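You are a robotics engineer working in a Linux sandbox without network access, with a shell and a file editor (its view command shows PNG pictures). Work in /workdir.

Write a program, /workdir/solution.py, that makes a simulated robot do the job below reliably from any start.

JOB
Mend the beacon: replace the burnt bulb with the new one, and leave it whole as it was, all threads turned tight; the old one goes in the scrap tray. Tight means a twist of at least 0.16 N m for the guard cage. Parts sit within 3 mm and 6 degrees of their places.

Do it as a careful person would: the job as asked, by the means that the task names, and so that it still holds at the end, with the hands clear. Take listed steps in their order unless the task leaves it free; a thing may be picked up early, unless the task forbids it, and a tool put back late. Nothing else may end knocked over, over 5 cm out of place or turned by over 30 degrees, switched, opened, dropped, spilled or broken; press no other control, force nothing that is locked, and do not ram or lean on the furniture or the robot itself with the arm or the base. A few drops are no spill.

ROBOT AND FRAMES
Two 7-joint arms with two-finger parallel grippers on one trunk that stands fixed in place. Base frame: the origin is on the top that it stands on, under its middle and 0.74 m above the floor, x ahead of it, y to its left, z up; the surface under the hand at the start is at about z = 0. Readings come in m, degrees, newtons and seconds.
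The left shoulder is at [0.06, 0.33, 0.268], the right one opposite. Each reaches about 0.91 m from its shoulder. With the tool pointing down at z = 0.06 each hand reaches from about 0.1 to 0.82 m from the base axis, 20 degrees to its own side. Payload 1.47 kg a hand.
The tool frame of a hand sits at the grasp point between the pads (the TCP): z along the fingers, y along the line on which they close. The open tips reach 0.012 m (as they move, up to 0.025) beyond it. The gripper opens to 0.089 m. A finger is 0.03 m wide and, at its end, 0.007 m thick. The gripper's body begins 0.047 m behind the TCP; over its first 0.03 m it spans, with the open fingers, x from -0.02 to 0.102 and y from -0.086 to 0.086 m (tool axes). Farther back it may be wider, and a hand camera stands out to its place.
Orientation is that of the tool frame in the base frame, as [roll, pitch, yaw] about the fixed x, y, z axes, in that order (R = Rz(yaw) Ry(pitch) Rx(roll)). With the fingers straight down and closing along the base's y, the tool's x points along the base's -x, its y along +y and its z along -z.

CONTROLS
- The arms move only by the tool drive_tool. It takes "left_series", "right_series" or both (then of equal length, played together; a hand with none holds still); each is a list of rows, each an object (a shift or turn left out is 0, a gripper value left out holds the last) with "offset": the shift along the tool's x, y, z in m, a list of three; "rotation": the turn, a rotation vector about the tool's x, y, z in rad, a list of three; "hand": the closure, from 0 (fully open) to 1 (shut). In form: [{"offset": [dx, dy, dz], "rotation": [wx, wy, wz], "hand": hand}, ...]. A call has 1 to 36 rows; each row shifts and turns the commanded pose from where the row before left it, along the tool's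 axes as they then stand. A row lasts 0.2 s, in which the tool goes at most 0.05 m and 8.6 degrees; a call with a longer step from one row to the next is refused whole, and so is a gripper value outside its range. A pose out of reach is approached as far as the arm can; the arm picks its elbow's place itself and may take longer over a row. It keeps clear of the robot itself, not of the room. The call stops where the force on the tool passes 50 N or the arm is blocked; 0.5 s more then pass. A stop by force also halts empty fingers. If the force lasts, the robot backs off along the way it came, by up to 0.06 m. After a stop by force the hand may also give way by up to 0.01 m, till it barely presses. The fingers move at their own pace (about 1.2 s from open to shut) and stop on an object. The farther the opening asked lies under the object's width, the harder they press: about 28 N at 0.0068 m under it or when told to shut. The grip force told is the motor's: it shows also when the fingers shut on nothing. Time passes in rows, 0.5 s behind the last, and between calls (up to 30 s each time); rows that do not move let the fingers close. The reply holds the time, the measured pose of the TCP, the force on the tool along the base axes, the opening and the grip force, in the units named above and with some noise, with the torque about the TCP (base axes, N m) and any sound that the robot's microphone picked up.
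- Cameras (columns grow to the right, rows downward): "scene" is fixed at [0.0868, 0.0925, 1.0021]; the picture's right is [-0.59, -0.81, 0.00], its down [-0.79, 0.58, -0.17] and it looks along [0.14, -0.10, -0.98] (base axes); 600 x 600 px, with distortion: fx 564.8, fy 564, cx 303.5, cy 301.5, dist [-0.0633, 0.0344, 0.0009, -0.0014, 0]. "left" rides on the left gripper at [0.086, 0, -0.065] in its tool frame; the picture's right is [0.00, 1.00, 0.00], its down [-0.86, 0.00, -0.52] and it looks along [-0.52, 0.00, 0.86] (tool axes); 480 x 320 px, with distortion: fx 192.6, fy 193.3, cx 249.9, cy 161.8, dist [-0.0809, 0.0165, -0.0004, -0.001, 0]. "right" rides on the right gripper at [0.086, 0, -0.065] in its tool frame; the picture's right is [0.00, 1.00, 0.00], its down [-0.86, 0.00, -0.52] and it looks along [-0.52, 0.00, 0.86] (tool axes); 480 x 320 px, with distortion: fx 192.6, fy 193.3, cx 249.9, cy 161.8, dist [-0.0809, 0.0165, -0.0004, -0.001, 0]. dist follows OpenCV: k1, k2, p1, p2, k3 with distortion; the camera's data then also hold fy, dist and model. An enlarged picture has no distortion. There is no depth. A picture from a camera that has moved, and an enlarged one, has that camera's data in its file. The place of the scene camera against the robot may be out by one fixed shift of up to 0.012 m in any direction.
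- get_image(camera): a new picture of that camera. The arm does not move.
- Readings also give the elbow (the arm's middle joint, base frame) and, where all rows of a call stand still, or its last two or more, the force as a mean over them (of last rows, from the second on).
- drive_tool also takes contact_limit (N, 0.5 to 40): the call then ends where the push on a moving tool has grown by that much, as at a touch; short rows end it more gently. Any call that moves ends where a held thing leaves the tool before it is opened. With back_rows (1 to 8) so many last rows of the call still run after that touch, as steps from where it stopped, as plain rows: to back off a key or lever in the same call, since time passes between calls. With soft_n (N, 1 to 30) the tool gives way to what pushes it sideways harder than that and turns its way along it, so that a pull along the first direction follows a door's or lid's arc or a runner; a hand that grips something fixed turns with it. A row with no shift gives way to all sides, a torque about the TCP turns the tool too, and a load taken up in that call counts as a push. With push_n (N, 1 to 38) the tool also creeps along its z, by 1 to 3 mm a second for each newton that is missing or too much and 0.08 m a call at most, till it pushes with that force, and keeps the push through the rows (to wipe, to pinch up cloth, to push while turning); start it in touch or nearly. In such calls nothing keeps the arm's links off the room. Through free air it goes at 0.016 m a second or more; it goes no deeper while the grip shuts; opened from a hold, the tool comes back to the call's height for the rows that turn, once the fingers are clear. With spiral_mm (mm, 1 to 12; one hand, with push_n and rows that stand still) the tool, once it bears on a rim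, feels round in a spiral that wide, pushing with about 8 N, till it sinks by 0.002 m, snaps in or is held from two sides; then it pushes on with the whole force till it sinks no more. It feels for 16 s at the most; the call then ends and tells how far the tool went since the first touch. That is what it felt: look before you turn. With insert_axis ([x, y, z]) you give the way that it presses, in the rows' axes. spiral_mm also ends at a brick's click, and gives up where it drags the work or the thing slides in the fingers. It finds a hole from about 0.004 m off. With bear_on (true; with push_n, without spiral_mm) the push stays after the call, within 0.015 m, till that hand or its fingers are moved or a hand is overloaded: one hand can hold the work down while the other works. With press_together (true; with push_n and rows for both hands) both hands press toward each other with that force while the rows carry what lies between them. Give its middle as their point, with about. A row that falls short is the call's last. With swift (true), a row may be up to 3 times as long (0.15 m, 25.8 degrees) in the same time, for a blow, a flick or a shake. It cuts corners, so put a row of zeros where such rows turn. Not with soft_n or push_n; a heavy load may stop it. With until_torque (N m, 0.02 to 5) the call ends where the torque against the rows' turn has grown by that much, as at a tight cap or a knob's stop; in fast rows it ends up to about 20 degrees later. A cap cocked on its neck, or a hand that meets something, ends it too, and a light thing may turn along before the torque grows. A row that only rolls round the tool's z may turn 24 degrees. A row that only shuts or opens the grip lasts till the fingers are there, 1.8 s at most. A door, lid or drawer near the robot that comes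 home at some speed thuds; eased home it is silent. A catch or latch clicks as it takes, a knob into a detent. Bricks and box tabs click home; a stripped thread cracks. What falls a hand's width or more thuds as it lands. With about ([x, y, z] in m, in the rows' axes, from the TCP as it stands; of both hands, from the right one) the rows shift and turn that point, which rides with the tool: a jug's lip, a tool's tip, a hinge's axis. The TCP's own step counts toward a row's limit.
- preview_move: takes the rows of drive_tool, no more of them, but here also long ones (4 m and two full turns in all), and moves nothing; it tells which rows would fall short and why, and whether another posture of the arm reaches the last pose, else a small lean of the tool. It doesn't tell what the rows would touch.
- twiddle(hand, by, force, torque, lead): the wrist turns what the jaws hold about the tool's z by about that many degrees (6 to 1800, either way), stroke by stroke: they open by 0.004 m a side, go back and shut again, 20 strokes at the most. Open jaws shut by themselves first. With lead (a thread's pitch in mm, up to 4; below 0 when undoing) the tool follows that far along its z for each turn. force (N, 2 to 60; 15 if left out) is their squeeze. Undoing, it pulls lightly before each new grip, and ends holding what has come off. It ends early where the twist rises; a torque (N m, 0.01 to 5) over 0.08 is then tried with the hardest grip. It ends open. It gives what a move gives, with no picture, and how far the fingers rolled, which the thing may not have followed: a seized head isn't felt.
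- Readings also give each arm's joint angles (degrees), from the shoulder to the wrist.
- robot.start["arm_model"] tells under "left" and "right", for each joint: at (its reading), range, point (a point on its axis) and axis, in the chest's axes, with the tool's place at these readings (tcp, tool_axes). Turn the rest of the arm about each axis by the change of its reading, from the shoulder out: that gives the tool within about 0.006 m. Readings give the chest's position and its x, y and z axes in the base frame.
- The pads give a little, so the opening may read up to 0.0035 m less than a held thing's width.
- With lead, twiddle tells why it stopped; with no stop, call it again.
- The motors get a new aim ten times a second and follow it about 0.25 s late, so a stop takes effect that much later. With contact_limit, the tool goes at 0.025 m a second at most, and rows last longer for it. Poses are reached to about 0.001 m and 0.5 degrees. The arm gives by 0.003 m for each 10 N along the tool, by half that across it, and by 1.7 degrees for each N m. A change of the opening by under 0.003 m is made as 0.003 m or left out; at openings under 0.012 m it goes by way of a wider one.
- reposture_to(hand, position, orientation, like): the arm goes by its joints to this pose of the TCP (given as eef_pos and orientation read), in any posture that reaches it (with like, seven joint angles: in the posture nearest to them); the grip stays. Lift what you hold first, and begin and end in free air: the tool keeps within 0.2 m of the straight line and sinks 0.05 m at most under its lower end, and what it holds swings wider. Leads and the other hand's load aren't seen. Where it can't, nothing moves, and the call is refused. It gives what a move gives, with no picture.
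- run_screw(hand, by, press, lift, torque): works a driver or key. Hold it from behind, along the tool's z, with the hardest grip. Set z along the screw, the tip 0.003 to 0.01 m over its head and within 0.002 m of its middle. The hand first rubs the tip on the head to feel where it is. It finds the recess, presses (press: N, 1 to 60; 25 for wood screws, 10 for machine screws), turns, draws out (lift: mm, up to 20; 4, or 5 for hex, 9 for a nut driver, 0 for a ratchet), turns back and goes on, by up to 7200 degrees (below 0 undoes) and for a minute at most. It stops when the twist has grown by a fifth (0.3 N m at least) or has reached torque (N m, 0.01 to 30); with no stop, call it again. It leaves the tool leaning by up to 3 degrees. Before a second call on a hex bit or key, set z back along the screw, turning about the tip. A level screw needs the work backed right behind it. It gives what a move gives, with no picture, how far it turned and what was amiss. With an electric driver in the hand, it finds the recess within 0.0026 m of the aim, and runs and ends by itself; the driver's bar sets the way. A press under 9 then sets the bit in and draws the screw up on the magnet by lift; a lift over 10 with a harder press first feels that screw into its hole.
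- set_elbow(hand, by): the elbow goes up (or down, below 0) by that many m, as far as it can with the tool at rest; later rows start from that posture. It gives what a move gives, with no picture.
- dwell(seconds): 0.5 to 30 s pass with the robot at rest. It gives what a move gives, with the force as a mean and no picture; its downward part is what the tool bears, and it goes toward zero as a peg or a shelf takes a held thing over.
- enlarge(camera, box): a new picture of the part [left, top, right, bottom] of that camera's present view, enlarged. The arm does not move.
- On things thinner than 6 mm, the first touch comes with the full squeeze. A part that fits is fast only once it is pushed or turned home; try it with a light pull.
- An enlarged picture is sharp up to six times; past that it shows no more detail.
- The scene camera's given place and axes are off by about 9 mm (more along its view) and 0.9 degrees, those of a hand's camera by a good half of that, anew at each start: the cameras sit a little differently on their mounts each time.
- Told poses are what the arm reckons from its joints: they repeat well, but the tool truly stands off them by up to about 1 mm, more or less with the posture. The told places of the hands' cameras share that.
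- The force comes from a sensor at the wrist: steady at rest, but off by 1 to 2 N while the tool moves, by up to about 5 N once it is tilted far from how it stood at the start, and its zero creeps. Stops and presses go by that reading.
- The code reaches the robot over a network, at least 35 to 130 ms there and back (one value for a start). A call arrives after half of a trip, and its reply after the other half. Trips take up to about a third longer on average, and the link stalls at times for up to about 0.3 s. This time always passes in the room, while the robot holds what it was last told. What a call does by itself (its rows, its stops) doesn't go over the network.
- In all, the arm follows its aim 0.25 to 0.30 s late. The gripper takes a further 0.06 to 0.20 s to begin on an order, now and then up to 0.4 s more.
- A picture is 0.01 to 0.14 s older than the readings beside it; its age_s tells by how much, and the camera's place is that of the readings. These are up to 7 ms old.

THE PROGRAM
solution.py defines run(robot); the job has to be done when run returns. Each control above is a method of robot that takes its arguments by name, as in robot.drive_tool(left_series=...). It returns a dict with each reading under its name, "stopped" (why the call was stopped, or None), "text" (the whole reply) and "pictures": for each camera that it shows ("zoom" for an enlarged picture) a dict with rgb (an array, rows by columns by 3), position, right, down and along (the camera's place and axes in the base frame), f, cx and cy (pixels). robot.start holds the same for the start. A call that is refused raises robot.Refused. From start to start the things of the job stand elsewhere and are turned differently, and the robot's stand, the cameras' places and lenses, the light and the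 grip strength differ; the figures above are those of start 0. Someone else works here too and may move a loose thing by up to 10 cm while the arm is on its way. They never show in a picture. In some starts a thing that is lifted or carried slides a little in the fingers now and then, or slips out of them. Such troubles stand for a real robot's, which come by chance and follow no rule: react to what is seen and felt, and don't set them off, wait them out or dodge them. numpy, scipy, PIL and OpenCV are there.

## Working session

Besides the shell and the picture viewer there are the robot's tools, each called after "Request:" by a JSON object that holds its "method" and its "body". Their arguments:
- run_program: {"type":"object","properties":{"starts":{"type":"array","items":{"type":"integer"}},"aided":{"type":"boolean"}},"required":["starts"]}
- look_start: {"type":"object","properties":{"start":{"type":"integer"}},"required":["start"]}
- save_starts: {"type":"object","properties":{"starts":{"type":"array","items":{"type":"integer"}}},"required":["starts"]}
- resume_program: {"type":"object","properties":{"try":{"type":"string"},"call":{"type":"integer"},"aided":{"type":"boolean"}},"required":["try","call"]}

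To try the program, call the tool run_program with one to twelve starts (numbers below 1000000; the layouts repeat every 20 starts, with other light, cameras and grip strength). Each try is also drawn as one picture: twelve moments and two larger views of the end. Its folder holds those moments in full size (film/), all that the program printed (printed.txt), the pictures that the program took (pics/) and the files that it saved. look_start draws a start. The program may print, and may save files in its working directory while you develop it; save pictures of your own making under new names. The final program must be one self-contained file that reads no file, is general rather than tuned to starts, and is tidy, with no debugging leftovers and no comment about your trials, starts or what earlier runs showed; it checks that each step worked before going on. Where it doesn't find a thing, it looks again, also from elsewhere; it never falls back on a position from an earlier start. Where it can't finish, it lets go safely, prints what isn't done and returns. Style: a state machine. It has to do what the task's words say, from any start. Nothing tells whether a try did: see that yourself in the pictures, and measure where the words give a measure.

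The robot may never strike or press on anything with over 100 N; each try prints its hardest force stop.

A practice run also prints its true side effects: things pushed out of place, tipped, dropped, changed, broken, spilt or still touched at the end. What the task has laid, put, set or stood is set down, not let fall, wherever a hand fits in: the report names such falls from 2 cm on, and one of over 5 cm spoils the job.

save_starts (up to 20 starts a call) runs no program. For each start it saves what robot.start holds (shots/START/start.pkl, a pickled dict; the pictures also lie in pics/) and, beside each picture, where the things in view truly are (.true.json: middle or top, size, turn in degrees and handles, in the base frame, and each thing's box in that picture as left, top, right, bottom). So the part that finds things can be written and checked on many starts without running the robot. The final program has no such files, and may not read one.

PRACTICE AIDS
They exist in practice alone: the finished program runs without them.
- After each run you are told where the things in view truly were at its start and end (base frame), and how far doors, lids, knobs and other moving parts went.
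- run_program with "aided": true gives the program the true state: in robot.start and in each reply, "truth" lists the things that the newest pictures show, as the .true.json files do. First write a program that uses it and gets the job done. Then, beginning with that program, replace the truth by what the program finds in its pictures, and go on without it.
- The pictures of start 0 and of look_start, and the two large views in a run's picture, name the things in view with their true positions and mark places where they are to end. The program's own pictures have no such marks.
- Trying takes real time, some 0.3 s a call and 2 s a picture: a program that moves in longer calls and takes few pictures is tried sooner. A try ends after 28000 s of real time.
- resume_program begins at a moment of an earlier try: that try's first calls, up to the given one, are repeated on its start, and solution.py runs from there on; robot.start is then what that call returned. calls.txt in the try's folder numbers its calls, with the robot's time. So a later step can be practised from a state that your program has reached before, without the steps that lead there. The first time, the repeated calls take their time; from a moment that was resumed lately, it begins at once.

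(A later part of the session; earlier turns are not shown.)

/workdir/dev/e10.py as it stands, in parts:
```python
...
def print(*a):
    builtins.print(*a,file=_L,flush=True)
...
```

Request:
{"method": "run_program", "body": {"starts": [0,1,2,3], "aided": true}}

```text
start 0: the program ran to its end; ended at 541 s after 307 calls; force stops 0; side effects: none; picture: runs/018_start0/film.png
truly, at the start (base frame, m): bulb middle [0.176, 0.198, 0.029], turned 89.0 degrees; beacon dome middle [0.29, 0.05, 0.095], turned -90.0 degrees; guard cage middle [0.29, 0.05, 0.106], turned -90.0 degrees; scrap tray top [0.3, -0.18, 0.004], turned -90.0 degrees; scrap tray middle [0.3, -0.18, 0.015], turned -90.0 degrees; leaflet middle [0.611, 0.071, 0.133], turned -78.0 degrees
truly, at the end (base frame, m): beacon dome middle [0.291, 0.05, 0.095], turned -90.0 degrees; guard cage middle [0.29, 0.05, 0.106], turned -27.0 degrees; burnt bulb middle [0.3, -0.18, 0.033], turned -90.0 degrees; scrap tray top [0.3, -0.18, 0.004], turned -90.0 degrees; box of beacon domes middle [0.68, 0.65, 0.05], turned -87.0 degrees; box of spare seals middle [0.695, -0.585, 0.03], turned -86.0 degrees
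The beacon is mended; the cage was turned to 0.29 N m.

start 1: the program ran to its end; ended at 633 s after 390 calls; force stops 0; side effects: none; picture: runs/018_start1/film.png
truly, at the start (base frame, m): bulb middle [0.281, 0.296, 0.029], turned -77.0 degrees; beacon dome middle [0.29, 0.05, 0.095], turned -90.0 degrees; guard cage middle [0.29, 0.05, 0.106], turned -90.0 degrees; scrap tray top [0.3, -0.18, 0.004], turned -90.0 degrees; leaflet middle [0.56, -0.029, 0.133], turned -79.0 degrees; scrap tray middle [0.3, -0.18, 0.015], turned -90.0 degrees
truly, at the end (base frame, m): bulb middle [0.289, 0.05, 0.087], turned -149.0 degrees; beacon dome middle [0.289, 0.05, 0.095], turned -91.0 degrees; guard cage middle [0.29, 0.05, 0.106], turned -80.0 degrees; burnt bulb middle [0.299, -0.181, 0.033], turned -90.0 degrees; scrap tray top [0.3, -0.18, 0.004], turned -90.0 degrees; box of beacon domes middle [0.68, 0.65, 0.05], turned -87.0 degrees; box of spare seals middle [0.695, -0.585, 0.03], turned -86.0 degrees
The beacon is mended; the cage was turned to 0.28 N m.

start 2: the program ran to its end; ended at 850 s after 492 calls; force stops 0; side effects: none; picture: runs/018_start2/film.png
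truly, at the start (base frame, m): bulb middle [0.175, 0.163, 0.029], turned 152.0 degrees; beacon dome middle [0.29, 0.1, 0.095], turned -90.0 degrees; guard cage middle [0.29, 0.1, 0.106], turned -90.0 degrees; scrap tray top [0.3, -0.13, 0.004], turned -90.0 degrees; scrap tray middle [0.3, -0.13, 0.015], turned -90.0 degrees; leaflet middle [0.521, 0.143, 0.133], turned -100.0 degrees
truly, at the end (base frame, m): bulb middle [0.29, 0.099, 0.087], turned 151.0 degrees; beacon dome middle [0.29, 0.099, 0.095], turned -85.0 degrees; guard cage middle [0.29, 0.1, 0.106], turned -149.0 degrees; burnt bulb middle [0.299, -0.131, 0.033], turned -90.0 degrees; scrap tray top [0.3, -0.13, 0.004], turned -90.0 degrees; box of beacon domes middle [0.68, 0.7, 0.05], turned -87.0 degrees; box of spare seals middle [0.695, -0.535, 0.03], turned -86.0 degrees
The beacon is mended; the cage was turned to 0.30 N m.

start 3: the program ran to its end; ended at 548 s after 445 calls; force stops 0; side effects: none; picture: runs/018_start3/film.png
truly, at the start (base frame, m): bulb middle [0.405, -0.032, 0.029], turned 116.0 degrees; beacon dome middle [0.29, -0.05, 0.095], turned -90.0 degrees; guard cage middle [0.29, -0.05, 0.106], turned -90.0 degrees; scrap tray top [0.3, -0.28, 0.004], turned -90.0 degrees; scrap tray middle [0.3, -0.28, 0.015], turned -90.0 degrees; leaflet middle [0.623, -0.122, 0.133], turned -85.0 degrees
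truly, at the end (base frame, m): bulb middle [0.29, -0.05, 0.087], turned 91.0 degrees; beacon dome middle [0.29, -0.049, 0.095], turned -91.0 degrees; guard cage middle [0.29, -0.05, 0.106], turned -31.0 degrees; burnt bulb middle [0.299, -0.281, 0.033], turned -90.0 degrees; scrap tray top [0.3, -0.28, 0.004], turned -90.0 degrees; scrap tray middle [0.3, -0.28, 0.015], turned -90.0 degrees; leaflet middle [0.623, -0.122, 0.133], turned -85.0 degrees; box of spare seals middle [0.695, -0.685, 0.03], turned -86.0 degrees
The beacon is mended; the cage was turned to 0.50 N m.
```

```bash
cd /workdir; for k in 1 3; do echo == $k; sed -n '/TIGHTEN guard/,/END/p' runs/018_start$k/log.txt | cut -c1-150 | head -60; done
```

```text
== 1
[340  543.0] TIGHTEN guard cage TIGHTEN left
[341  544.2]    l 3 {} p=(288.4 50.3 169.3) F=[-0.1, 0.0, 0.5] Tz=0.0 w=0.0535 j7=135.1  
[342  545.7]    l 1 {} p=(290.8 51.0 169.9) F=[4.7, 0.8, 0.3] Tz=0.01 w=0.0317 j7=135.0  
[343  551.0]    l 24 {'push_n': 4, 'until_torque': 0.15} p=(290.0 49.9 168.2) F=[1.9, 0.3, 3.7] Tz=0.04 w=0.0317 j7=-126.1  
[344  552.2]    l 1 {} p=(288.6 50.4 165.4) F=[0.3, 0.1, 0.3] Tz=0.0 w=0.0541 j7=-126.0  
[345  555.6]    l 14 {} p=(289.0 50.5 165.9) F=[0.5, 0.2, 0.7] Tz=0.01 w=0.0541 j7=124.3  
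[346  556.7]    dwell (288.9 50.6 165.7) (419.6 -580.2 359.6)
[347  557.7]    dwell (288.9 50.5 165.8) (419.6 -580.2 359.6)
[348  558.8]    dwell (288.9 50.5 165.8) (419.6 -580.2 359.6)
[349  559.8]    dwell (288.9 50.5 165.8) (419.6 -580.2 359.6)
[350  561.7]    l 1 {} p=(290.9 50.3 166.8) F=[5.3, -0.7, 0.4] Tz=-0.01 w=0.0314 j7=124.4  
[351  567.1]    l 24 {'push_n': 4, 'until_torque': 0.15} p=(290.5 50.3 165.4) F=[3.4, 1.5, 4.5] Tz=0.0 w=0.0314 j7=-138.8  
[352  568.9]    l 1 {} p=(290.5 50.3 165.3) F=[-0.1, -0.1, 0.6] Tz=0.0 w=0.0535 j7=-138.8  
[353  572.3]    l 14 {} p=(288.7 50.3 162.5) F=[0.1, -0.1, 0.3] Tz=-0.01 w=0.0535 j7=124.5  
[354  573.3]    dwell (288.8 50.5 162.4) (419.6 -580.2 359.6)
[355  574.4]    dwell (288.8 50.5 162.5) (419.6 -580.2 359.6)
[356  575.4]    dwell (288.8 50.5 162.5) (419.6 -580.2 359.6)
[357  576.5]    dwell (288.8 50.4 162.5) (419.6 -580.2 359.6)
[358  577.8]    l 1 {} p=(290.9 50.3 165.3) F=[3.2, 0.6, 4.8] Tz=-0.03 w=0.032 j7=124.2  
[359  583.2]    l 24 {'push_n': 4, 'until_torque': 0.15} p=(291.0 50.4 163.7) F=[3.3, 1.0, 5.3] Tz=0.03 w=0.032 j7=-139.9  
[360  585.0]    l 1 {} p=(291.0 50.5 163.7) F=[-0.1, -0.1, 0.7] Tz=0.0 w=0.0541 j7=-140.0  
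[361  588.4]    l 14 {} p=(289.0 50.4 161.4) F=[0.3, -0.5, 0.1] Tz=0.0 w=0.0541 j7=126.3  
[362  589.4]    dwell (288.8 50.4 161.2) (419.6 -580.2 359.6)
[363  590.4]    dwell (288.9 50.3 161.2) (419.6 -580.2 359.6)
[364  591.5]    dwell (288.9 50.4 161.2) (419.6 -580.2 359.6)
[365  592.5]    dwell (288.9 50.4 161.2) (419.6 -580.2 359.6)
[366  594.0]    l 1 {} p=(290.8 50.3 163.0) F=[4.8, -0.3, 1.9] Tz=-0.03 w=0.0317 j7=126.1  
[367  598.8]    l 24 {'push_n': 4, 'until_torque': 0.15} p=(290.8 50.3 161.5) F=[0.6, 0.1, 0.7] Tz=-0.13 w=0.0317 j7=-89.3 stopped in row 22 (left han
[368  599.5]    l 1 {} p=(290.8 50.3 161.5) F=[-0.3, -0.4, 0.6] Tz=0.25 w=0.0317 j7=-91.5  
[369  600.7]    l 1 {} p=(290.8 50.3 161.4) F=[0.1, 0.2, 0.4] Tz=0.0 w=0.0535 j7=-92.0  
[370  603.1]    l 9 {} p=(290.7 50.7 236.9) F=[0.3, 0.0, 0.2] Tz=0.0 w=0.0535 j7=-92.5  
[370  603.1] CHECK guard cage TIGHTEN left
[371  603.1]   confirm #65 0.6s guard cage 0.70 (290.1 50.5 106.1) tilt 0.1 yaw -80 ERR (0.1 0.5 0.1) true tilt 0 yaw -80.0
[371  603.1] SEARCH burnt bulb TIGHTEN left
[374  607.1]   candidates #66 0.3s burnt bulb [0] 0.38 (298.9 -180.3 29.6) tilt 0.2 yaw 32 ERR (-0.1 0.7 -3.4) true tilt 0 yaw -90.0
[375  607.1]   confirm #67 0.2s burnt bulb 0.37 (298.9 -180.0 30.4) tilt 0.1 yaw 89 ERR (-0.1 1.0 -2.6) true tilt 0 yaw -90.0
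[381  615.6]   pinpoint #69 0.1s burnt bulb 0.67 (299.1 -180.6 32.7) tilt 0.1 yaw 90 ERR (0.1 0.4 -0.3) true tilt 0 yaw -90.0
[384  621.4]   find_flat #70 0.6s scrap tray 0.94 (300.3 -180.4 0.0) tilt 0.0 yaw 90 ERR (0.3 -0.4) true tilt 0 yaw -90.0
[384  621.4] RETIRE burnt bulb TIGHTEN left
[387  630.2]    dwell (419.1 580.8 358.4) (419.5 -580.2 359.6)
[388  631.2]    dwell (419.1 580.8 358.4) (419.5 -580.2 359.6)
[389  632.3]    dwell (419.1 580.8 358.4) (419.5 -580.2 359.6)
[390  633.3]    dwell (419.1 580.8 358.4) (419.5 -580.2 359.6)
[390  633.3] REPORT burnt bulb TIGHTEN left
[390  633.3] END moves 9 upsets 0 handovers 0 twist 0.28 trouble None cpu 60
== 3
[261  439.7] TIGHTEN guard cage TIGHTEN left
[262  441.3]    l 5 {} p=(289.6 -50.6 168.5) F=[0.3, 0.2, 0.2] Tz=0.01 w=0.0536 j7=139.5  
[263  442.7]    l 1 {} p=(290.4 -50.3 168.7) F=[3.3, -0.9, -0.1] Tz=0.03 w=0.0319 j7=139.5  
[264  448.1]    l 24 {'push_n': 4, 'until_torque': 0.15} p=(289.8 -50.6 167.1) F=[2.3, 0.4, 3.7] Tz=0.05 w=0.0319 j7=-140.3  
[265  449.9]    l 1 {} p=(289.8 -50.6 167.1) F=[0.7, 0.0, 0.1] Tz=0.01 w=0.054 j7=-140.3  
[266  453.5]    l 15 {} p=(289.4 -50.4 164.6) F=[0.3, -0.5, -0.1] Tz=0.01 w=0.054 j7=140.4  
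[267  454.5]    dwell (289.4 -50.4 164.6) (420.5 -579.5 359.8)
[268  455.6]    dwell (289.4 -50.4 164.6) (420.5 -579.5 359.8)
[269  456.6]    dwell (289.3 -50.4 164.6) (420.5 -579.5 359.8)
[270  457.7]    dwell (289.4 -50.4 164.6) (420.5 -579.5 359.8)
[271  459.8]    l 1 {} p=(290.2 -50.7 167.4) F=[1.8, 0.2, 3.4] Tz=-0.02 w=0.0312 j7=140.0  
[272  465.2]    l 24 {'push_n': 4, 'until_torque': 0.15} p=(290.3 -50.9 165.6) F=[1.6, 0.1, 3.6] Tz=0.05 w=0.0312 j7=-139.9  
[273  466.6]    l 1 {} p=(289.1 -50.2 163.1) F=[0.6, -0.2, 0.1] Tz=0.0 w=0.0536 j7=-139.7  
[274  470.1]    l 14 {} p=(289.5 -50.6 163.6) F=[0.5, -0.1, 0.0] Tz=0.02 w=0.0536 j7=140.0  
[275  471.2]    dwell (289.5 -50.6 163.2) (420.5 -579.5 359.8)
[276  472.2]    dwell (289.5 -50.6 163.3) (420.5 -579.5 359.8)
[277  473.2]    dwell (289.5 -50.6 163.3) (420.5 -579.5 359.8)
[278  474.3]    dwell (289.5 -50.6 163.3) (420.5 -579.5 359.8)
[279  475.7]    l 1 {} p=(290.2 -51.1 165.2) F=[0.4, 0.5, 3.5] Tz=0.0 w=0.0319 j7=139.9  
[280  481.1]    l 24 {'push_n': 4, 'until_torque': 0.15} p=(290.4 -50.7 163.7) F=[1.3, 0.0, 3.8] Tz=0.04 w=0.0319 j7=-140.0  
[281  482.3]    l 1 {} p=(289.2 -50.4 161.2) F=[0.4, -0.2, -0.1] Tz=0.01 w=0.054 j7=-139.9  
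[282  485.7]    l 14 {} p=(289.2 -49.9 160.8) F=[0.5, -0.3, 0.2] Tz=0.01 w=0.054 j7=139.7  
[283  486.7]    dwell (289.2 -50.0 160.8) (420.5 -579.5 359.8)
[284  487.8]    dwell (289.2 -50.0 160.8) (420.5 -579.5 359.8)
[285  488.8]    dwell (289.2 -50.0 160.8) (420.5 -579.5 359.8)
[286  489.8]    dwell (289.2 -50.0 160.8) (420.5 -579.5 359.8)
[287  491.8]    l 1 {} p=(290.1 -50.3 163.6) F=[1.0, 0.3, 3.1] Tz=0.04 w=0.0315 j7=139.5  
[288  496.5]    l 24 {'push_n': 4, 'until_torque': 0.15} p=(289.7 -51.1 162.2) F=[0.8, -0.1, 1.1] Tz=-0.24 w=0.0315 j7=-87.6 stopped in row 21 (left h
[289  497.3]    l 1 {} p=(289.7 -51.1 162.2) F=[0.2, -0.7, 0.3] Tz=0.28 w=0.0315 j7=-89.7  
[290  498.1]    l 1 {} p=(289.7 -51.1 162.2) F=[0.2, -0.8, 0.5] Tz=0.27 w=0.0315 j7=-92.6  
[291  498.9]    l 1 {} p=(289.7 -51.1 162.2) F=[0.5, -0.6, 0.6] Tz=0.3 w=0.0315 j7=-95.6  
[292  500.0]    dwell (289.7 -51.1 162.2) (420.5 -579.5 359.8)
[293  501.0]    dwell (289.7 -51.1 162.2) (420.5 -579.5 359.8)
[294  502.1]    dwell (289.7 -51.0 162.2) (420.5 -579.5 359.8)
[295  503.1]    dwell (289.8 -51.0 162.2) (420.5 -579.5 359.8)
[296  503.9]    l 1 {} p=(289.8 -51.0 162.2) F=[0.1, -0.3, 0.4] Tz=0.54 w=0.0315 j7=-98.2  
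[297  504.9]    dwell (289.8 -51.0 162.2) (420.5 -579.5 359.8)
[298  506.0]    dwell (289.8 -51.0 162.2) (420.5 -579.5 359.8)
[299  507.0]    dwell (289.8 -51.0 162.2) (420.5 -579.5 359.8)
[300  508.1]    dwell (289.8 -51.0 162.2) (420.5 -579.5 359.8)
[301  509.3]    l 1 {} p=(289.8 -51.0 162.1) F=[0.5, -0.4, -0.1] Tz=0.01 w=0.054 j7=-99.3  
[302  511.6]    l 9 {} p=(289.8 -50.7 237.6) F=[0.5, -0.2, 0.2] Tz=0.01 w=0.054 j7=-101.8  
[302  511.6] CHECK guard cage TIGHTEN left
[303  511.6]   confirm #53 0.6s guard cage 0.68 (289.8 -50.3 106.0) tilt 0.0 yaw -91 ERR (-0.2 -0.3 0.0) true tilt 0 yaw -31.0
[303  511.6] SEARCH burnt bulb TIGHTEN left
[306  515.9]   candidates #54 0.6s burnt bulb [0] 0.31 (298.4 -281.3 29.6) tilt 0.2 yaw 30 ERR (-0.6 -0.3 -3.4) true tilt 0 yaw -90.0 | 0.21 (344.1 -1
[307  515.9]   confirm #55 0.2s burnt bulb 0.29 (298.3 -281.2 30.2) tilt 0.3 yaw 89 ERR (-0.7 -0.2 -2.8) true tilt 0 yaw -90.0
[308  515.9]   confirm #56 0.5s burnt bulb 0.17 (340.3 -131.9 29.0) tilt 1.9 yaw 24
[309  515.9]   confirm #57 0.6s burnt bulb 0.17 (239.9 -132.6 29.0) tilt 0.4 yaw 43
[309  515.9]   candidates #57 4.2s burnt bulb [97] 0.28 (333.4 -202.0 15.9) tilt 97.6 yaw -78 | 0.22 (344.4 -133.3 15.9) tilt 97.3 yaw -105 | 0.19 (32
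[310  515.9]   confirm #58 0.2s burnt bulb 0.13 (332.2 -207.8 15.9) tilt 98.2 yaw -77 ERR (33.2 73.2 -17.1) true tilt 0 yaw -90.0
[311  515.9]   confirm #59 0.5s burnt bulb 0.19 (341.7 -133.7 15.9) tilt 97.1 yaw -105
[312  515.9]   confirm #60 0.1s burnt bulb 0.12 (329.2 -209.8 15.9) tilt 97.9 yaw -85 ERR (30.2 71.2 -17.1) true tilt 0 yaw -90.0
[315  526.9]   candidates #61 1.4s burnt bulb [0] 0.67 (298.5 -282.6 29.1) tilt 0.2 yaw 16 ERR (-0.5 -1.6 -3.9) true tilt 0 yaw -90.0 | 0.28 (345.8 -6
[316  526.9]   confirm #62 0.2s burnt bulb 0.56 (298.3 -281.2 29.5) tilt 0.5 yaw 30 ERR (-0.7 -0.2 -3.5) true tilt 0 yaw -90.0
[319  533.2]    dwell (297.7 -287.0 139.4) (420.5 -579.5 359.8)
[320  534.2]    dwell (297.7 -287.0 139.4) (420.5 -579.5 359.8)
[321  535.2]    dwell (297.7 -287.0 139.4) (420.5 -579.5 359.8)
[322  536.3]    dwell (297.7 -287.0 139.4) (420.5 -579.5 359.8)
[326  540.7]   pinpoint #64 0.2s burnt bulb 0.64 (298.5 -281.1 32.5) tilt 0.3 yaw 30 ERR (-0.5 -0.1 -0.5) true tilt 0 yaw -90.0
```

View /workdir/runs/018_start1/film.png

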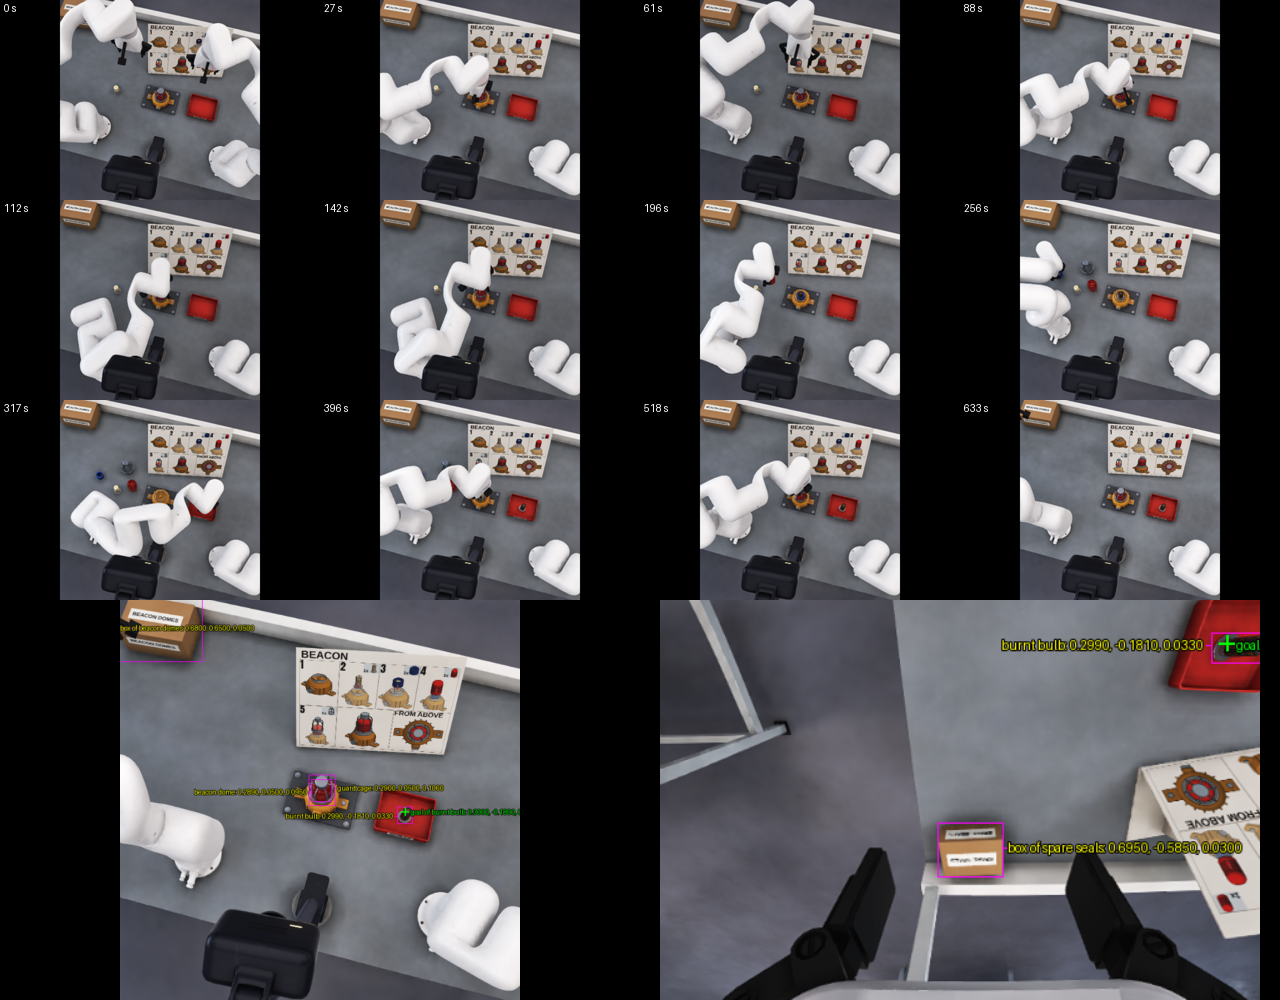

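```bash
cd /workdir && cat > dev/brief.sh <<'EOF'
#!/bin/bash
# brief.sh RUN : condensed log
grep -vE "dwell|^\[.*\]    [lr] [0-9]+ \{\}|DESCEND|AIM_OFF|RELEASE|CHECK|LIFT|CARRY|LOWER|contact_limit': (5|12|8|3)\} .*[0-9]  $" /workdir/runs/$1/log.txt | sed -E 's/ true tilt/ tt/; s/stopped in row ([0-9]+) \((left|right) hand\):/STOP\1/; s/the force on the to//; s/contact_limit/cl/' | cut -c1-${2:-150}
EOF
chmod +x dev/brief.sh; dev/brief.sh 018_start2 135 | sed -n '8,200p' | awk 'NR<125'; grep -c dwell runs/018*/log.txt;  grep -c preview runs/018*/log.txt
```

```text
[ 27   50.5]   find_flat #7 0.6s scrap tray 0.74 (302.7 -129.7 0.0) tilt 0.0 yaw 90 ERR (2.7 0.3) tt 0 yaw -90.0
[ 30   54.3]   find_flat #8 1.0s scrap tray 0.93 (301.2 -130.0 0.0) tilt 0.0 yaw 91 ERR (1.2 -0.0) tt 0 yaw -90.0
[ 30   54.3] SEARCH new bulb  left
[ 33   58.6]   candidates #9 2.5s new bulb [0] 0.52 (175.9 162.7 29.2) tilt 0.3 yaw 32 ERR (0.9 -0.3 0.2) tt 0 yaw 152.0 | 0.35 (631.5 
[ 34   58.6]   confirm #10 0.5s new bulb 0.56 (175.9 163.2 29.2) tilt 0.6 yaw 32 ERR (0.9 0.2 0.2) tt 0 yaw 152.0
[ 40   70.4]   pinpoint #12 25.0s new bulb 0.62 (175.6 163.2 28.8) tilt 0.8 yaw -148 ERR (0.6 0.2 -0.2) tt 0 yaw 152.0
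[ 40   70.4] APPROACH guard cage TABLE left
[ 44   99.8]   confirm #13 0.7s guard cage 0.68 (291.0 100.3 106.0) tilt 0.1 yaw -89 ERR (1.0 0.3 -0.0) tt 0 yaw -90.0
[ 47  105.8] UNSCREW guard cage TABLE left
[ 93  186.2]   in_hand #14 1.6s guard cage 0.69 hold (-0.5 0.8 108.5) swing 0.1 | (290.5 100.7 195.0) tilt 0.2 yaw 119 ERR (0.5 0.7 0.0
[ 95  190.2] UPSET guard cage TABLE left the part has left the fingers
[ 95  190.2] RECOVER guard cage TABLE left
[ 97  193.6] SEARCH guard cage TABLE left
[100  195.8]   candidates #15 3.4s guard cage [0] 0.36 (280.1 104.9 114.7) tilt 21.5 yaw -171 ERR (-77.9 -163.1 84.7) tt 96 yaw 93.0 | 
[101  195.8]   confirm #16 0.7s guard cage 0.25 (278.6 109.4 108.6) tilt 22.0 yaw -124 ERR (-79.4 -158.6 78.6) tt 96 yaw 93.0
[102  195.8]   confirm #17 0.2s guard cage 0.19 (364.4 268.5 47.9) tilt 2.8 yaw 10 ERR (6.4 0.5 17.9) tt 96 yaw 93.0
[103  195.8]   confirm #18 0.2s guard cage 0.19 (364.5 268.5 48.0) tilt 2.7 yaw 10 ERR (6.5 0.5 18.0) tt 96 yaw 93.0
[103  195.8]   candidates #18 11.3s guard cage [96] 0.51 (361.3 265.7 35.1) tilt 92.3 yaw 107 ERR (3.3 -2.3 5.1) tt 96 yaw 93.0 | 0.40 
[104  195.8]   confirm #19 0.5s guard cage 0.43 (362.0 268.8 34.8) tilt 91.7 yaw 107 ERR (4.0 0.8 4.8) tt 96 yaw 93.0
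[110  221.1]   pinpoint #21 24.8s guard cage 0.53 (359.1 268.3 30.0) tilt 95.7 yaw 114 ERR (1.1 0.3 0.0) tt 96 yaw 93.0
[110  221.1] APPROACH dome TABLE left
[114  250.3]   confirm #22 0.1s dome 0.77 (290.8 100.1 95.5) tilt 0.1 yaw -90 ERR (0.8 0.1 0.5) tt 0 yaw -90.0
[121  261.6]   in_hand #23 0.4s dome 0.77 hold (-0.7 0.7 52.9) swing 0.5 | (290.4 100.2 169.1) tilt 0.5 yaw -90 ERR (0.4 0.2 0.1) tt 0 
[124  266.1]   in_hand #24 0.3s dome 0.75 hold (-0.9 0.8 53.1) swing 0.5 | (180.2 -38.7 148.1) tilt 0.6 yaw -101 ERR (0.2 0.3 0.1) tt 0
[127  278.3]    l 12 {'cl': 3} p=(180.1 -38.4 52.9) F=[0.5, 0.4, -0.2] Tz=0.0 w=0.0504 j7=58.6 STOP10  
[130  282.1]   confirm #25 0.0s dome 0.83 (181.3 -38.2 37.0) tilt 1.0 yaw -101 ERR (1.3 -0.2 0.0) tt 0 yaw -96.0
[130  282.1] APPROACH holding collar TABLE left
[134  286.5]   confirm #26 0.1s holding collar 0.85 (291.0 100.1 75.6) tilt 0.1 yaw -90 ERR (1.0 0.1 0.6) tt 0 yaw -90.0
[140  296.8]   in_hand #27 0.4s holding collar 0.89 hold (-0.7 0.7 36.1) swing 0.1 | (290.7 100.4 143.3) tilt 0.2 yaw -90 ERR (0.7 0.4 
[143  302.8]   in_hand #28 0.2s holding collar 0.86 hold (-0.8 0.8 36.3) swing 0.1 | (339.8 420.7 122.6) tilt 0.5 yaw -90 ERR (0.8 0.7 
[147  315.9]    l 12 {'cl': 3} p=(339.4 421.5 35.5) F=[0.6, 0.1, 0.1] Tz=0.0 w=0.0409 j7=31.4 STOP10  
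[150  319.5]   confirm #29 0.0s holding collar 0.86 (340.1 421.7 13.0) tilt 0.5 yaw -90 ERR (1.1 0.7 0.0) tt 0 yaw -95.0
[150  319.5] APPROACH burnt bulb TRAY left
[154  325.0]   confirm #30 0.5s burnt bulb 0.67 (291.1 100.5 87.0) tilt 0.2 yaw -90 ERR (1.1 0.5 0.0) tt 0 yaw -90.0
[160  334.6]   in_hand #31 1.2s burnt bulb 0.44 hold (0.1 0.5 46.8) swing 0.1 | (291.0 101.5 117.6) tilt 0.2 yaw -91 ERR (1.0 1.5 -0.4)
[163  340.4]   in_hand #32 1.0s burnt bulb 0.50 hold (0.3 0.5 46.7) swing 0.0 | (301.1 -129.0 138.9) tilt 0.3 yaw -91 ERR (1.1 1.0 0.9)
[164  340.4]   find_flat #33 0.6s scrap tray 0.93 (302.1 -128.6 0.0) tilt 0.0 yaw 91 ERR (2.1 1.4) tt 0 yaw -90.0
[167  353.8]    l 10 {'cl': 3} p=(300.4 -130.4 51.4) F=[0.6, -0.2, -0.1] Tz=-0.01 w=0.0216 j7=85.7 STOP8 o 
[170  357.4]   confirm #34 0.2s burnt bulb 0.76 (301.1 -130.2 33.8) tilt 0.2 yaw -30 ERR (2.1 0.8 0.8) tt 0 yaw -90.0
[170  357.4] APPROACH new bulb SOCKET left
[171  357.4]    preview: left hand would fall short: row 14 (row 14: the arm would meet the robot's body; short by 0.006 m and 0.0 degr
[172  357.4]    preview: left hand would fall short: row 14 (row 14: the arm would meet the robot's body; short by 0.006 m and 0.0 degr
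[173  357.4]    preview: left hand would fall short: row 20 (row 20: the arm would meet the robot's body; short by 0.006 m and 0.0 degr
[174  357.4]    preview: left hand would fall short: row 12 (row 12: the arm would meet the robot's body; short by 0.006 m and 0.0 degr
[175  357.4]    preview: left hand would fall short: row 28 (row 28: the arm would meet the robot's body; short by 0.007 m and 0.0 degr
[178  366.3]   confirm #35 0.2s new bulb 0.74 (174.7 163.8 29.3) tilt 0.6 yaw -147 ERR (-0.3 0.8 0.3) tt 0 yaw 152.0
[182  373.3]   between_jaws #36 0.1s new bulb 0.65 (174.5 163.8 29.0) tilt 1.5 yaw -147 ERR (-0.5 0.8 -0.0) tt 0 yaw 152.0
[185  376.8]   in_hand #37 0.8s new bulb 0.67 hold (-1.1 0.5 46.8) swing 1.9 | (174.0 164.2 58.9) tilt 1.8 yaw -148 ERR (-0.0 0.2 -0.1)
[188  381.6]   in_hand #38 1.0s new bulb 0.62 hold (-1.2 0.5 46.9) swing 1.9 | (289.8 100.2 138.6) tilt 1.8 yaw -149 ERR (-0.2 0.2 -0.4
[188  381.6]   sight_beacon #38 0.0s (290.0 100.3 0.0) tilt 0.0 yaw -90
[190  389.1]    l 24 {'cl': 3} p=(289.2 99.3 104.6) F=[0.6, 0.1, 0.3] Tz=-0.01 w=0.0216 j7=-84.3 STOP23  
[193  392.7]   confirm #39 0.4s new bulb 0.77 (289.6 99.7 87.0) tilt 0.1 yaw -88 ERR (-0.4 -0.3 -0.0) tt 0 yaw 151.0
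[193  392.7] APPROACH holding collar SOCKET left
[197  398.6]   confirm #40 0.1s holding collar 0.84 (339.8 421.1 12.9) tilt 0.6 yaw -90 ERR (0.8 0.1 -0.1) tt 0 yaw -95.0
[201  403.8]   between_jaws #41 0.0s holding collar 0.84 (339.6 421.2 12.6) tilt 0.5 yaw -90 ERR (0.6 0.2 -0.4) tt 0 yaw -95.0
[204  407.2]   in_hand #42 0.2s holding collar 0.88 hold (0.5 0.6 35.9) swing 0.0 | (340.0 421.1 42.5) tilt 0.1 yaw -91 ERR (1.0 0.1 -0
[207  413.8]   in_hand #43 0.3s holding collar 0.82 hold (0.3 0.7 36.1) swing 0.0 | (290.5 99.8 158.9) tilt 0.1 yaw -90 ERR (0.5 -0.2 -
[207  413.8]   sight_beacon #43 0.0s (290.3 99.9 0.0) tilt 0.0 yaw -90
[209  423.3]    l 36 {'cl': 3} p=(291.3 98.8 97.1) F=[0.7, -0.2, 0.3] Tz=-0.01 w=0.0409 j7=-68.7 STOP36  
[212  426.9]   confirm #44 0.1s holding collar 0.74 (290.4 99.0 75.5) tilt 0.1 yaw -90 ERR (0.4 0.0 0.5) tt 0 yaw -95.0
[212  426.9] APPROACH dome SOCKET left
[216  431.4]   confirm #45 0.1s dome 0.83 (180.0 -38.0 37.7) tilt 0.1 yaw -101 ERR (-0.0 0.0 0.7) tt 0 yaw -96.0
[220  436.6]   between_jaws #46 0.0s dome 0.75 (180.1 -37.9 37.0) tilt 0.5 yaw -101 ERR (0.1 0.1 -0.0) tt 0 yaw -96.0
[223  440.6]   in_hand #47 0.3s dome 0.71 hold (-0.7 0.5 53.6) swing 0.2 | (180.2 -37.7 66.3) tilt 0.1 yaw -100 ERR (0.2 0.3 -0.7) tt 0
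[226  445.6]   in_hand #48 0.4s dome 0.74 hold (-0.9 0.7 53.6) swing 0.2 | (291.3 99.6 182.7) tilt 0.1 yaw -89 ERR (0.3 0.6 -0.3) tt 0 
[226  445.6]   sight_beacon #48 0.0s (290.3 99.8 0.0) tilt 0.0 yaw -90
[228  454.7]    l 36 {'cl': 3} p=(289.9 98.8 121.9) F=[0.1, 1.0, -1.2] Tz=-0.01 w=0.0504 j7=-51.4 STOP33  
[229  454.7]   in_hand #49 0.4s dome 0.65 hold (-1.0 0.8 53.8) swing 0.2 | (290.4 99.9 105.4) tilt 0.1 yaw -89 ERR (0.4 0.9 -0.6) tt 0 
[232  460.0]    l 9 {'cl': 3} p=(289.6 99.0 110.7) F=[1.0, 0.3, 0.3] Tz=-0.01 w=0.0504 j7=-51.2 STOP8 o 
[235  463.6]   confirm #50 0.2s dome 0.78 (290.3 99.8 95.5) tilt 0.0 yaw -90 ERR (0.3 0.8 0.5) tt 0 yaw -85.0
[235  463.6] APPROACH guard cage SOCKET left
[239  468.6]   confirm #51 0.5s guard cage 0.54 (358.1 267.9 30.3) tilt 96.1 yaw 114 ERR (0.1 -0.1 0.3) tt 96 yaw 93.0
[243  474.4]   between_jaws #52 0.1s guard cage 0.60 (358.0 267.9 30.1) tilt 95.6 yaw 114 ERR (-0.0 -0.1 0.1) tt 96 yaw 93.0
[246  478.2]   in_hand #53 0.8s guard cage 0.63 hold (97.0 0.3 12.9) swing 89.7 | (357.6 267.6 59.8) tilt 95.9 yaw 114 ERR (0.6 -0.4 -0
[249  486.7]   in_hand #54 0.8s guard cage 0.71 hold (96.8 0.4 13.2) swing 89.7 | (360.9 280.3 145.0) tilt 96.1 yaw -80 ERR (0.9 0.3 -1
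[252  499.9]    l 12 {'cl': 3} p=(308.6 280.0 38.0) F=[0.7, -0.1, -1.7] Tz=-0.01 w=0.0311 j7=56.0 STOP12  
[255  503.5]   confirm #55 0.2s guard cage 0.58 (359.2 280.1 30.1) tilt 95.8 yaw -80 ERR (0.2 0.1 0.1) tt 96 yaw -100.0
[255  503.5] APPROACH guard cage SOCKET left
[256  503.5]    preview: left hand would fall short: row 4, 5, 6, 7, 8, 9 (row 4: joint 4 at its end (1 is at the shoulder); short by 0
[257  503.5]    preview: left hand would fall short: row 4, 5, 6, 7, 8, 9 (row 4: joint 4 at its end (1 is at the shoulder); short by 0
[258  503.5]    preview: left hand would fall short: row 4, 5, 6, 7, 8, 9 (row 4: joint 4 at its end (1 is at the shoulder); short by 0
[261  506.1]   confirm #56 0.2s guard cage 0.60 (359.1 280.2 29.9) tilt 95.8 yaw -80 ERR (0.1 0.2 -0.1) tt 96 yaw -100.0
[262  506.1]    preview: left hand would fall short: row 4, 5, 6, 7, 8, 9, 10 (row 4: joint 4 at its end (1 is at the shoulder); short 
[263  506.1]    preview: left hand would fall short: row 4, 5, 6, 7, 8, 9, 10 (row 4: joint 4 at its end (1 is at the shoulder); short 
[264  506.1]    preview: left hand would fall short: row 4, 5, 6, 7, 8, 9, 10 (row 4: joint 4 at its end (1 is at the shoulder); short 
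[272  516.2]   between_jaws #57 0.0s guard cage 0.67 (359.1 280.3 29.7) tilt 95.7 yaw -80 ERR (0.1 0.3 -0.3) tt 96 yaw -100.0
[279  524.3]   in_hand #58 0.8s guard cage 0.73 hold (97.3 0.4 11.8) swing 89.8 | (359.2 280.5 60.9) tilt 95.8 yaw -80 ERR (0.2 0.5 -0.
[282  528.1]   in_hand #59 0.8s guard cage 0.66 hold (97.1 0.3 12.0) swing 89.8 | (339.1 301.0 144.3) tilt 95.8 yaw -80 ERR (0.1 0.0 -0
[293  550.0]    l 12 {'cl': 3} p=(285.9 300.5 36.9) F=[0.5, -0.3, -1.6] Tz=0.0 w=0.0311 j7=51.8 STOP12  
[300  558.0]   confirm #60 0.2s guard cage 0.61 (337.1 300.7 30.2) tilt 95.9 yaw -79 ERR (0.1 0.7 0.2) tt 96 yaw -99.0
[300  558.0] APPROACH guard cage SOCKET left
[301  558.0]    preview: left hand would fall short: row 4, 5, 6, 7, 8, 9, 10 (row 4: joint 2, 4 at its end (1 is at the shoulder); sho
[302  558.0]    preview: left hand would fall short: row 4, 5, 6, 7, 8, 9, 10 (row 4: joint 2, 4 at its end (1 is at the shoulder); sho
[305  560.3]   confirm #61 0.2s guard cage 0.59 (337.1 300.7 30.1) tilt 96.1 yaw -79 ERR (0.1 0.7 0.1) tt 96 yaw -99.0
[306  560.3]    preview: left hand would fall short: row 4, 5, 6, 7, 8, 9, 10 (row 4: joint 2, 4 at its end (1 is at the shoulder); sho
[307  560.3]    preview: left hand would fall short: row 4, 5, 6, 7, 8, 9, 10 (row 4: joint 2, 4 at its end (1 is at the shoulder); sho
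[311  566.0]   between_jaws #62 0.0s guard cage 0.69 (336.8 300.7 30.0) tilt 95.6 yaw -80 ERR (-0.2 0.7 -0.0) tt 96 yaw -99.0
[314  570.2]   in_hand #63 0.8s guard cage 0.71 hold (95.1 0.4 12.1) swing 90.3 | (337.0 301.4 60.0) tilt 96.1 yaw -79 ERR (1.0 0.4 0.0
[317  573.9]   in_hand #64 0.9s guard cage 0.71 hold (95.0 0.3 12.4) swing 90.2 | (341.2 301.2 145.2) tilt 96.0 yaw -79 ERR (0.2 0.2 -0
[324  591.6]    l 12 {'cl': 3} p=(294.0 299.8 37.8) F=[0.2, -0.4, -0.6] Tz=-0.01 w=0.0311 j7=51.8 STOP12  
[335  604.1]   confirm #65 0.2s guard cage 0.60 (342.9 300.4 30.0) tilt 95.9 yaw -80 ERR (-0.1 0.4 -0.0) tt 96 yaw -100.0
[335  604.1] APPROACH guard cage SOCKET left
[336  604.1]    preview: left hand would fall short: row 4, 5, 6, 7, 8, 9, 10 (row 4: joint 2, 4 at its end (1 is at the shoulder); sho
[337  604.1]    preview: left hand would fall short: row 4, 5, 6, 7, 8, 9, 10 (row 4: joint 2, 4 at its end (1 is at the shoulder); sho
[344  610.9]   confirm #66 0.2s guard cage 0.61 (343.2 300.5 30.1) tilt 96.1 yaw -79 ERR (0.2 0.5 0.1) tt 96 yaw -100.0
[345  610.9]    preview: left hand would fall short: row 4, 5, 6, 7, 8, 9, 10 (row 4: joint 2, 4 at its end (1 is at the shoulder); sho
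[346  610.9]    preview: left hand would fall short: row 4, 5, 6, 7, 8, 9, 10 (row 4: joint 2, 4 at its end (1 is at the shoulder); sho
[358  625.1]   between_jaws #67 0.0s guard cage 0.67 (342.7 300.6 29.9) tilt 95.7 yaw -80 ERR (-0.3 0.6 -0.1) tt 96 yaw -100.0
[365  633.5]   in_hand #68 0.9s guard cage 0.72 hold (94.7 0.5 12.0) swing 90.1 | (344.9 301.1 60.2) tilt 96.1 yaw -79 ERR (-0.1 0.1 -0
[372  641.6]   in_hand #69 0.8s guard cage 0.70 hold (94.9 0.4 12.2) swing 90.0 | (342.9 301.4 145.3) tilt 96.0 yaw -79 ERR (0.9 0.4 -0
[379  659.2]    l 12 {'cl': 3} p=(291.6 300.9 37.5) F=[1.0, 0.2, -0.6] Tz=0.01 w=0.0311 j7=51.1 STOP12  
[382  663.0]   confirm #70 0.2s guard cage 0.61 (340.7 301.8 30.1) tilt 95.9 yaw -79 ERR (0.7 0.8 0.1) tt 96 yaw -99.0
[382  663.0] APPROACH guard cage SOCKET left
[383  663.0]    preview: left hand would fall short: row 4, 5, 6, 7, 8, 9, 10 (row 4: joint 2, 4 at its end (1 is at the shoulder); sho
[384  663.0]    preview: left hand would fall short: row 4, 5, 6, 7, 8, 9, 10 (row 4: joint 2, 4 at its end (1 is at the shoulder); sho
[387  665.4]   confirm #71 0.2s guard cage 0.59 (340.4 301.7 30.3) tilt 95.9 yaw -79 ERR (0.4 0.7 0.3) tt 96 yaw -99.0
[388  665.4]    preview: left hand would fall short: row 3, 4, 5, 6, 7, 8, 9 (row 3: joint 2, 4 at its end (1 is at the shoulder); shor
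[389  665.4]    preview: left hand would fall short: row 3, 4, 5, 6, 7, 8, 9 (row 3: joint 2, 4 at its end (1 is at the shoulder); shor
[393  670.9]   between_jaws #72 0.0s guard cage 0.68 (340.3 301.4 29.9) tilt 95.6 yaw -80 ERR (0.3 0.4 -0.1) tt 96 yaw -99.0
[396  675.6]   in_hand #73 0.8s guard cage 0.51 hold (90.2 1.8 46.4) swing 75.4 | (339.2 301.9 38.2) tilt 81.5 yaw -92 ERR (0.2 0.9 -1.
[399  681.5]   in_hand #74 0.8s guard cage 0.54 hold (59.4 3.1 94.2) swing 38.9 | (337.6 304.6 118.3) tilt 59.6 yaw -157 ERR (0.6 -0.4 
[402  687.1]   in_hand #75 0.9s guard cage 0.49 hold (59.2 2.8 94.4) swing 38.7 | (342.4 300.8 156.5) tilt 1.4 yaw -178 ERR (0.4 0.8 -0
[409  704.6]    l 12 {'cl': 3} p=(342.4 288.5 111.1) F=[0.6, -1.0, 0.5] Tz=0.09 w=0.0316 j7=-25.3 STOP11  
[412  708.2]   confirm #76 0.2s guard cage 0.54 (340.7 300.9 47.6) tilt 0.4 yaw -178 ERR (0.7 0.9 -0.4) tt 0 yaw -125.0
runs/018_start0/log.txt:46
runs/018_start1/log.txt:85
runs/018_start2/log.txt:106
runs/018_start3/log.txt:65
runs/018_start0/log.txt:0
runs/018_start1/log.txt:0
runs/018_start2/log.txt:23
runs/018_start3/log.txt:119
```

```bash
cd /workdir && cat > solution.py <<'EOF'
import numpy as np
def run(robot):
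    def roll(d,n=1,**kw):
        return robot.drive_tool(left_series=[{'rotation':[0,0,np.radians(d)/n],'offset':[0,0,0.002*d/360/n]}]*n,**kw)
    def yaw():
        r=robot.enlarge(camera='left',box=[180,100,320,240]); return [(t['yaw'],t['centre'][2]) for t in r['truth'] if t['name']=='guard cage' and 'centre' in t]
    def say(r,see=False): print(r['left_joint angles'][6],r['left_wrist_torque'][2],r['left_wrist_force'][2],yaw() if see else '',[l for l in r['text'].split('\n') if 'sound' in l or 'crack' in l] or '',end=' | ')
    say(roll(150,12),1); print()
    for k in range(32): r=roll(3); say(r,k%3==0)
    print('\nhold'); say(robot.dwell(seconds=3),1)
    robot.drive_tool(left_series=[{'hand':0.45}]); say(robot.dwell(seconds=1),1); say(robot.drive_tool(left_series=[{'hand':0.75}]),1)
    print('\nback')
    for k in range(20): r=roll(-3); say(r,k%3==0)
EOF
grep -n preview runs/018_start3/log.txt | awk 'NR%12==1' | cut -c1-230; grep -B2 -A3 "in_hand #37" runs/018_start2/log.txt | cut -c1-200
```

```text
272:[327  540.7]    preview: left hand would fall short: row 6 (row 6: the arm is stretched; short by 0.018 m and 0.0 degrees; another posture of the arm reaches the last pose)
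284:[339  540.7]    preview: left hand would fall short: row 6 (row 6: the arm is stretched; short by 0.018 m and 0.0 degrees; another posture of the arm reaches the last pose)
296:[351  540.7]    preview: left hand would fall short: row 6 (row 6: the arm is stretched; short by 0.018 m and 0.0 degrees; another posture of the arm reaches the last pose)
308:[363  540.7]    preview: left hand would fall short: row 6 (row 6: the arm is stretched; short by 0.018 m and 0.0 degrees; another posture of the arm reaches the last pose)
320:[375  540.7]    preview: left hand would fall short: row 6 (row 6: the arm is stretched; short by 0.018 m and 0.0 degrees; another posture of the arm reaches the last pose)
332:[387  540.7]    preview: left hand would fall short: row 6 (row 6: the arm is stretched; short by 0.018 m and 0.0 degrees; another posture of the arm reaches the last pose)
344:[399  540.7]    preview: left hand would fall short: row 6 (row 6: the arm is stretched; short by 0.018 m and 0.0 degrees; another posture of the arm reaches the last pose)
356:[411  540.7]    preview: left hand would fall short: row 6 (row 6: the arm is stretched; short by 0.018 m and 0.0 degrees; another posture of the arm reaches the last pose)
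368:[423  540.7]    preview: left hand would fall short: row 6 (row 6: the arm is stretched; short by 0.018 m and 0.0 degrees; another posture of the arm reaches the last pose)
381:[435  540.7]    preview: left hand would fall short: row 3, 4, 5 (row 3: the arm is stretched; short by 0.016 m and 0.0 degrees; another posture of the arm reaches the last pose)
[183  375.0] LIFT new bulb SOCKET left
[184  376.8]    l 6 {'contact_limit': 12} p=(173.6 164.0 76.4) F=[0.6, 0.0, -1.1] Tz=-0.01 w=0.0216 j7=-76.6  
[185  376.8]   in_hand #37 0.8s new bulb 0.67 hold (-1.1 0.5 46.8) swing 1.9 | (174.0 164.2 58.9) tilt 1.8 yaw -148 ERR (-0.0 0.2 -0.1) true tilt 0 yaw 153.0
[185  376.8] CARRY new bulb SOCKET left
[187  381.6] AIM_OFF new bulb SOCKET left
[188  381.6]   in_hand #38 1.0s new bulb 0.62 hold (-1.2 0.5 46.9) swing 1.9 | (289.8 100.2 138.6) tilt 1.8 yaw -149 ERR (-0.2 0.2 -0.4) true tilt 0 yaw 151.0
```

Request:
{"method": "resume_program", "body": {"try": "018_start3", "call": 287, "aided": true}}

```text
start 3: the program ran to its end; ended at 546 s after 79 calls; force stops 0; side effects: bn guard is still touched; picture: runs/019_start3/film.png
truly, at the start (base frame, m): bulb middle [0.405, -0.032, 0.029], turned 116.0 degrees; beacon dome middle [0.29, -0.05, 0.095], turned -90.0 degrees; guard cage middle [0.29, -0.05, 0.106], turned -90.0 degrees; scrap tray top [0.3, -0.28, 0.004], turned -90.0 degrees; scrap tray middle [0.3, -0.28, 0.015], turned -90.0 degrees; leaflet middle [0.623, -0.122, 0.133], turned -85.0 degrees
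truly, at the end (base frame, m): bulb middle [0.29, -0.05, 0.087], turned 91.0 degrees; beacon dome middle [0.29, -0.049, 0.095], turned -91.0 degrees; guard cage middle [0.29, -0.05, 0.106], turned 19.0 degrees; burnt bulb middle [0.299, -0.281, 0.033], turned -90.0 degrees; scrap tray top [0.3, -0.28, 0.004], turned -90.0 degrees; scrap tray middle [0.3, -0.28, 0.015], turned -90.0 degrees; leaflet middle [0.623, -0.122, 0.133], turned -85.0 degrees; box of spare seals middle [0.695, -0.685, 0.03], turned -86.0 degrees
-10.2 0.03 5.8 [(58.0, 0.107)]  | 
-13.2 0.04 5.0 [(55.0, 0.107)]  | -16.3 0.05 5.9   | -19.1 0.04 4.9   | -22.3 0.01 5.2 [(46.0, 0.107)]  | -25.3 0.04 5.3   | -28.2 0.04 5.4   | -31.3 0.05 4.7 [(37.0, 0.106)]  | -34.3 0.04 4.9   | -37.1 0.03 5.1   | -40.4 0.04 3.0 [(28.0, 0.106)]  | -43.3 0.04 3.3   | -46.2 0.05 3.2   | -49.2 0.04 3.1 [(19.0, 0.106)]  | -52.3 0.05 3.4   | -55.0 0.04 2.9   | -58.2 0.06 3.1 [(10.0, 0.106)]  | -61.0 0.05 3.4   | -64.5 0.04 3.0   | -67.4 0.04 3.2 [(1.0, 0.106)]  | -70.3 0.06 3.1   | -73.1 0.07 3.2   | -75.9 0.12 3.2 [(-8.0, 0.106)]  | -78.9 0.15 3.1   | -81.9 0.19 3.2   | -84.8 0.21 2.8 [(-17.0, 0.106)]  | -87.9 0.25 2.6   | -90.9 0.28 2.8   | -93.8 0.29 3.8 [(-26.0, 0.106)]  | -96.6 0.31 3.8   | -99.1 0.52 3.5   | -102.6 0.35 3.7 [(-31.0, 0.106)]  | -105.8 0.3 3.4   | 
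hold
-105.8 0.3 3.6 [(-31.0, 0.106)]  | -105.8 0.01 -0.3 [(-31.0, 0.106)]  | -105.8 0.03 -0.1 [(-31.0, 0.106)]  | 
back
-103.4 -0.17 3.7 [(-30.0, 0.106)]  | -100.2 -0.15 3.6   | -97.4 -0.21 3.5   | -94.9 -0.29 2.8 [(-29.0, 0.106)]  | -91.9 -0.28 4.0   | -88.6 -0.29 3.8   | -85.7 -0.24 3.7 [(-20.0, 0.106)]  | -82.8 -0.2 4.2   | -79.4 -0.17 2.5   | -76.5 -0.13 3.1 [(-11.0, 0.106)]  | -73.1 -0.1 3.2   | -70.5 -0.07 2.9   | -67.3 -0.04 3.3 [(-2.0, 0.106)]  | -64.2 -0.03 3.0   | -61.0 -0.02 2.8   | -58.3 -0.03 2.9 [(7.0, 0.106)]  | -55.5 -0.02 3.1   | -52.4 -0.03 3.0   | -49.2 -0.04 2.7 [(16.0, 0.106)]  | -46.2 -0.03 2.8   |
```

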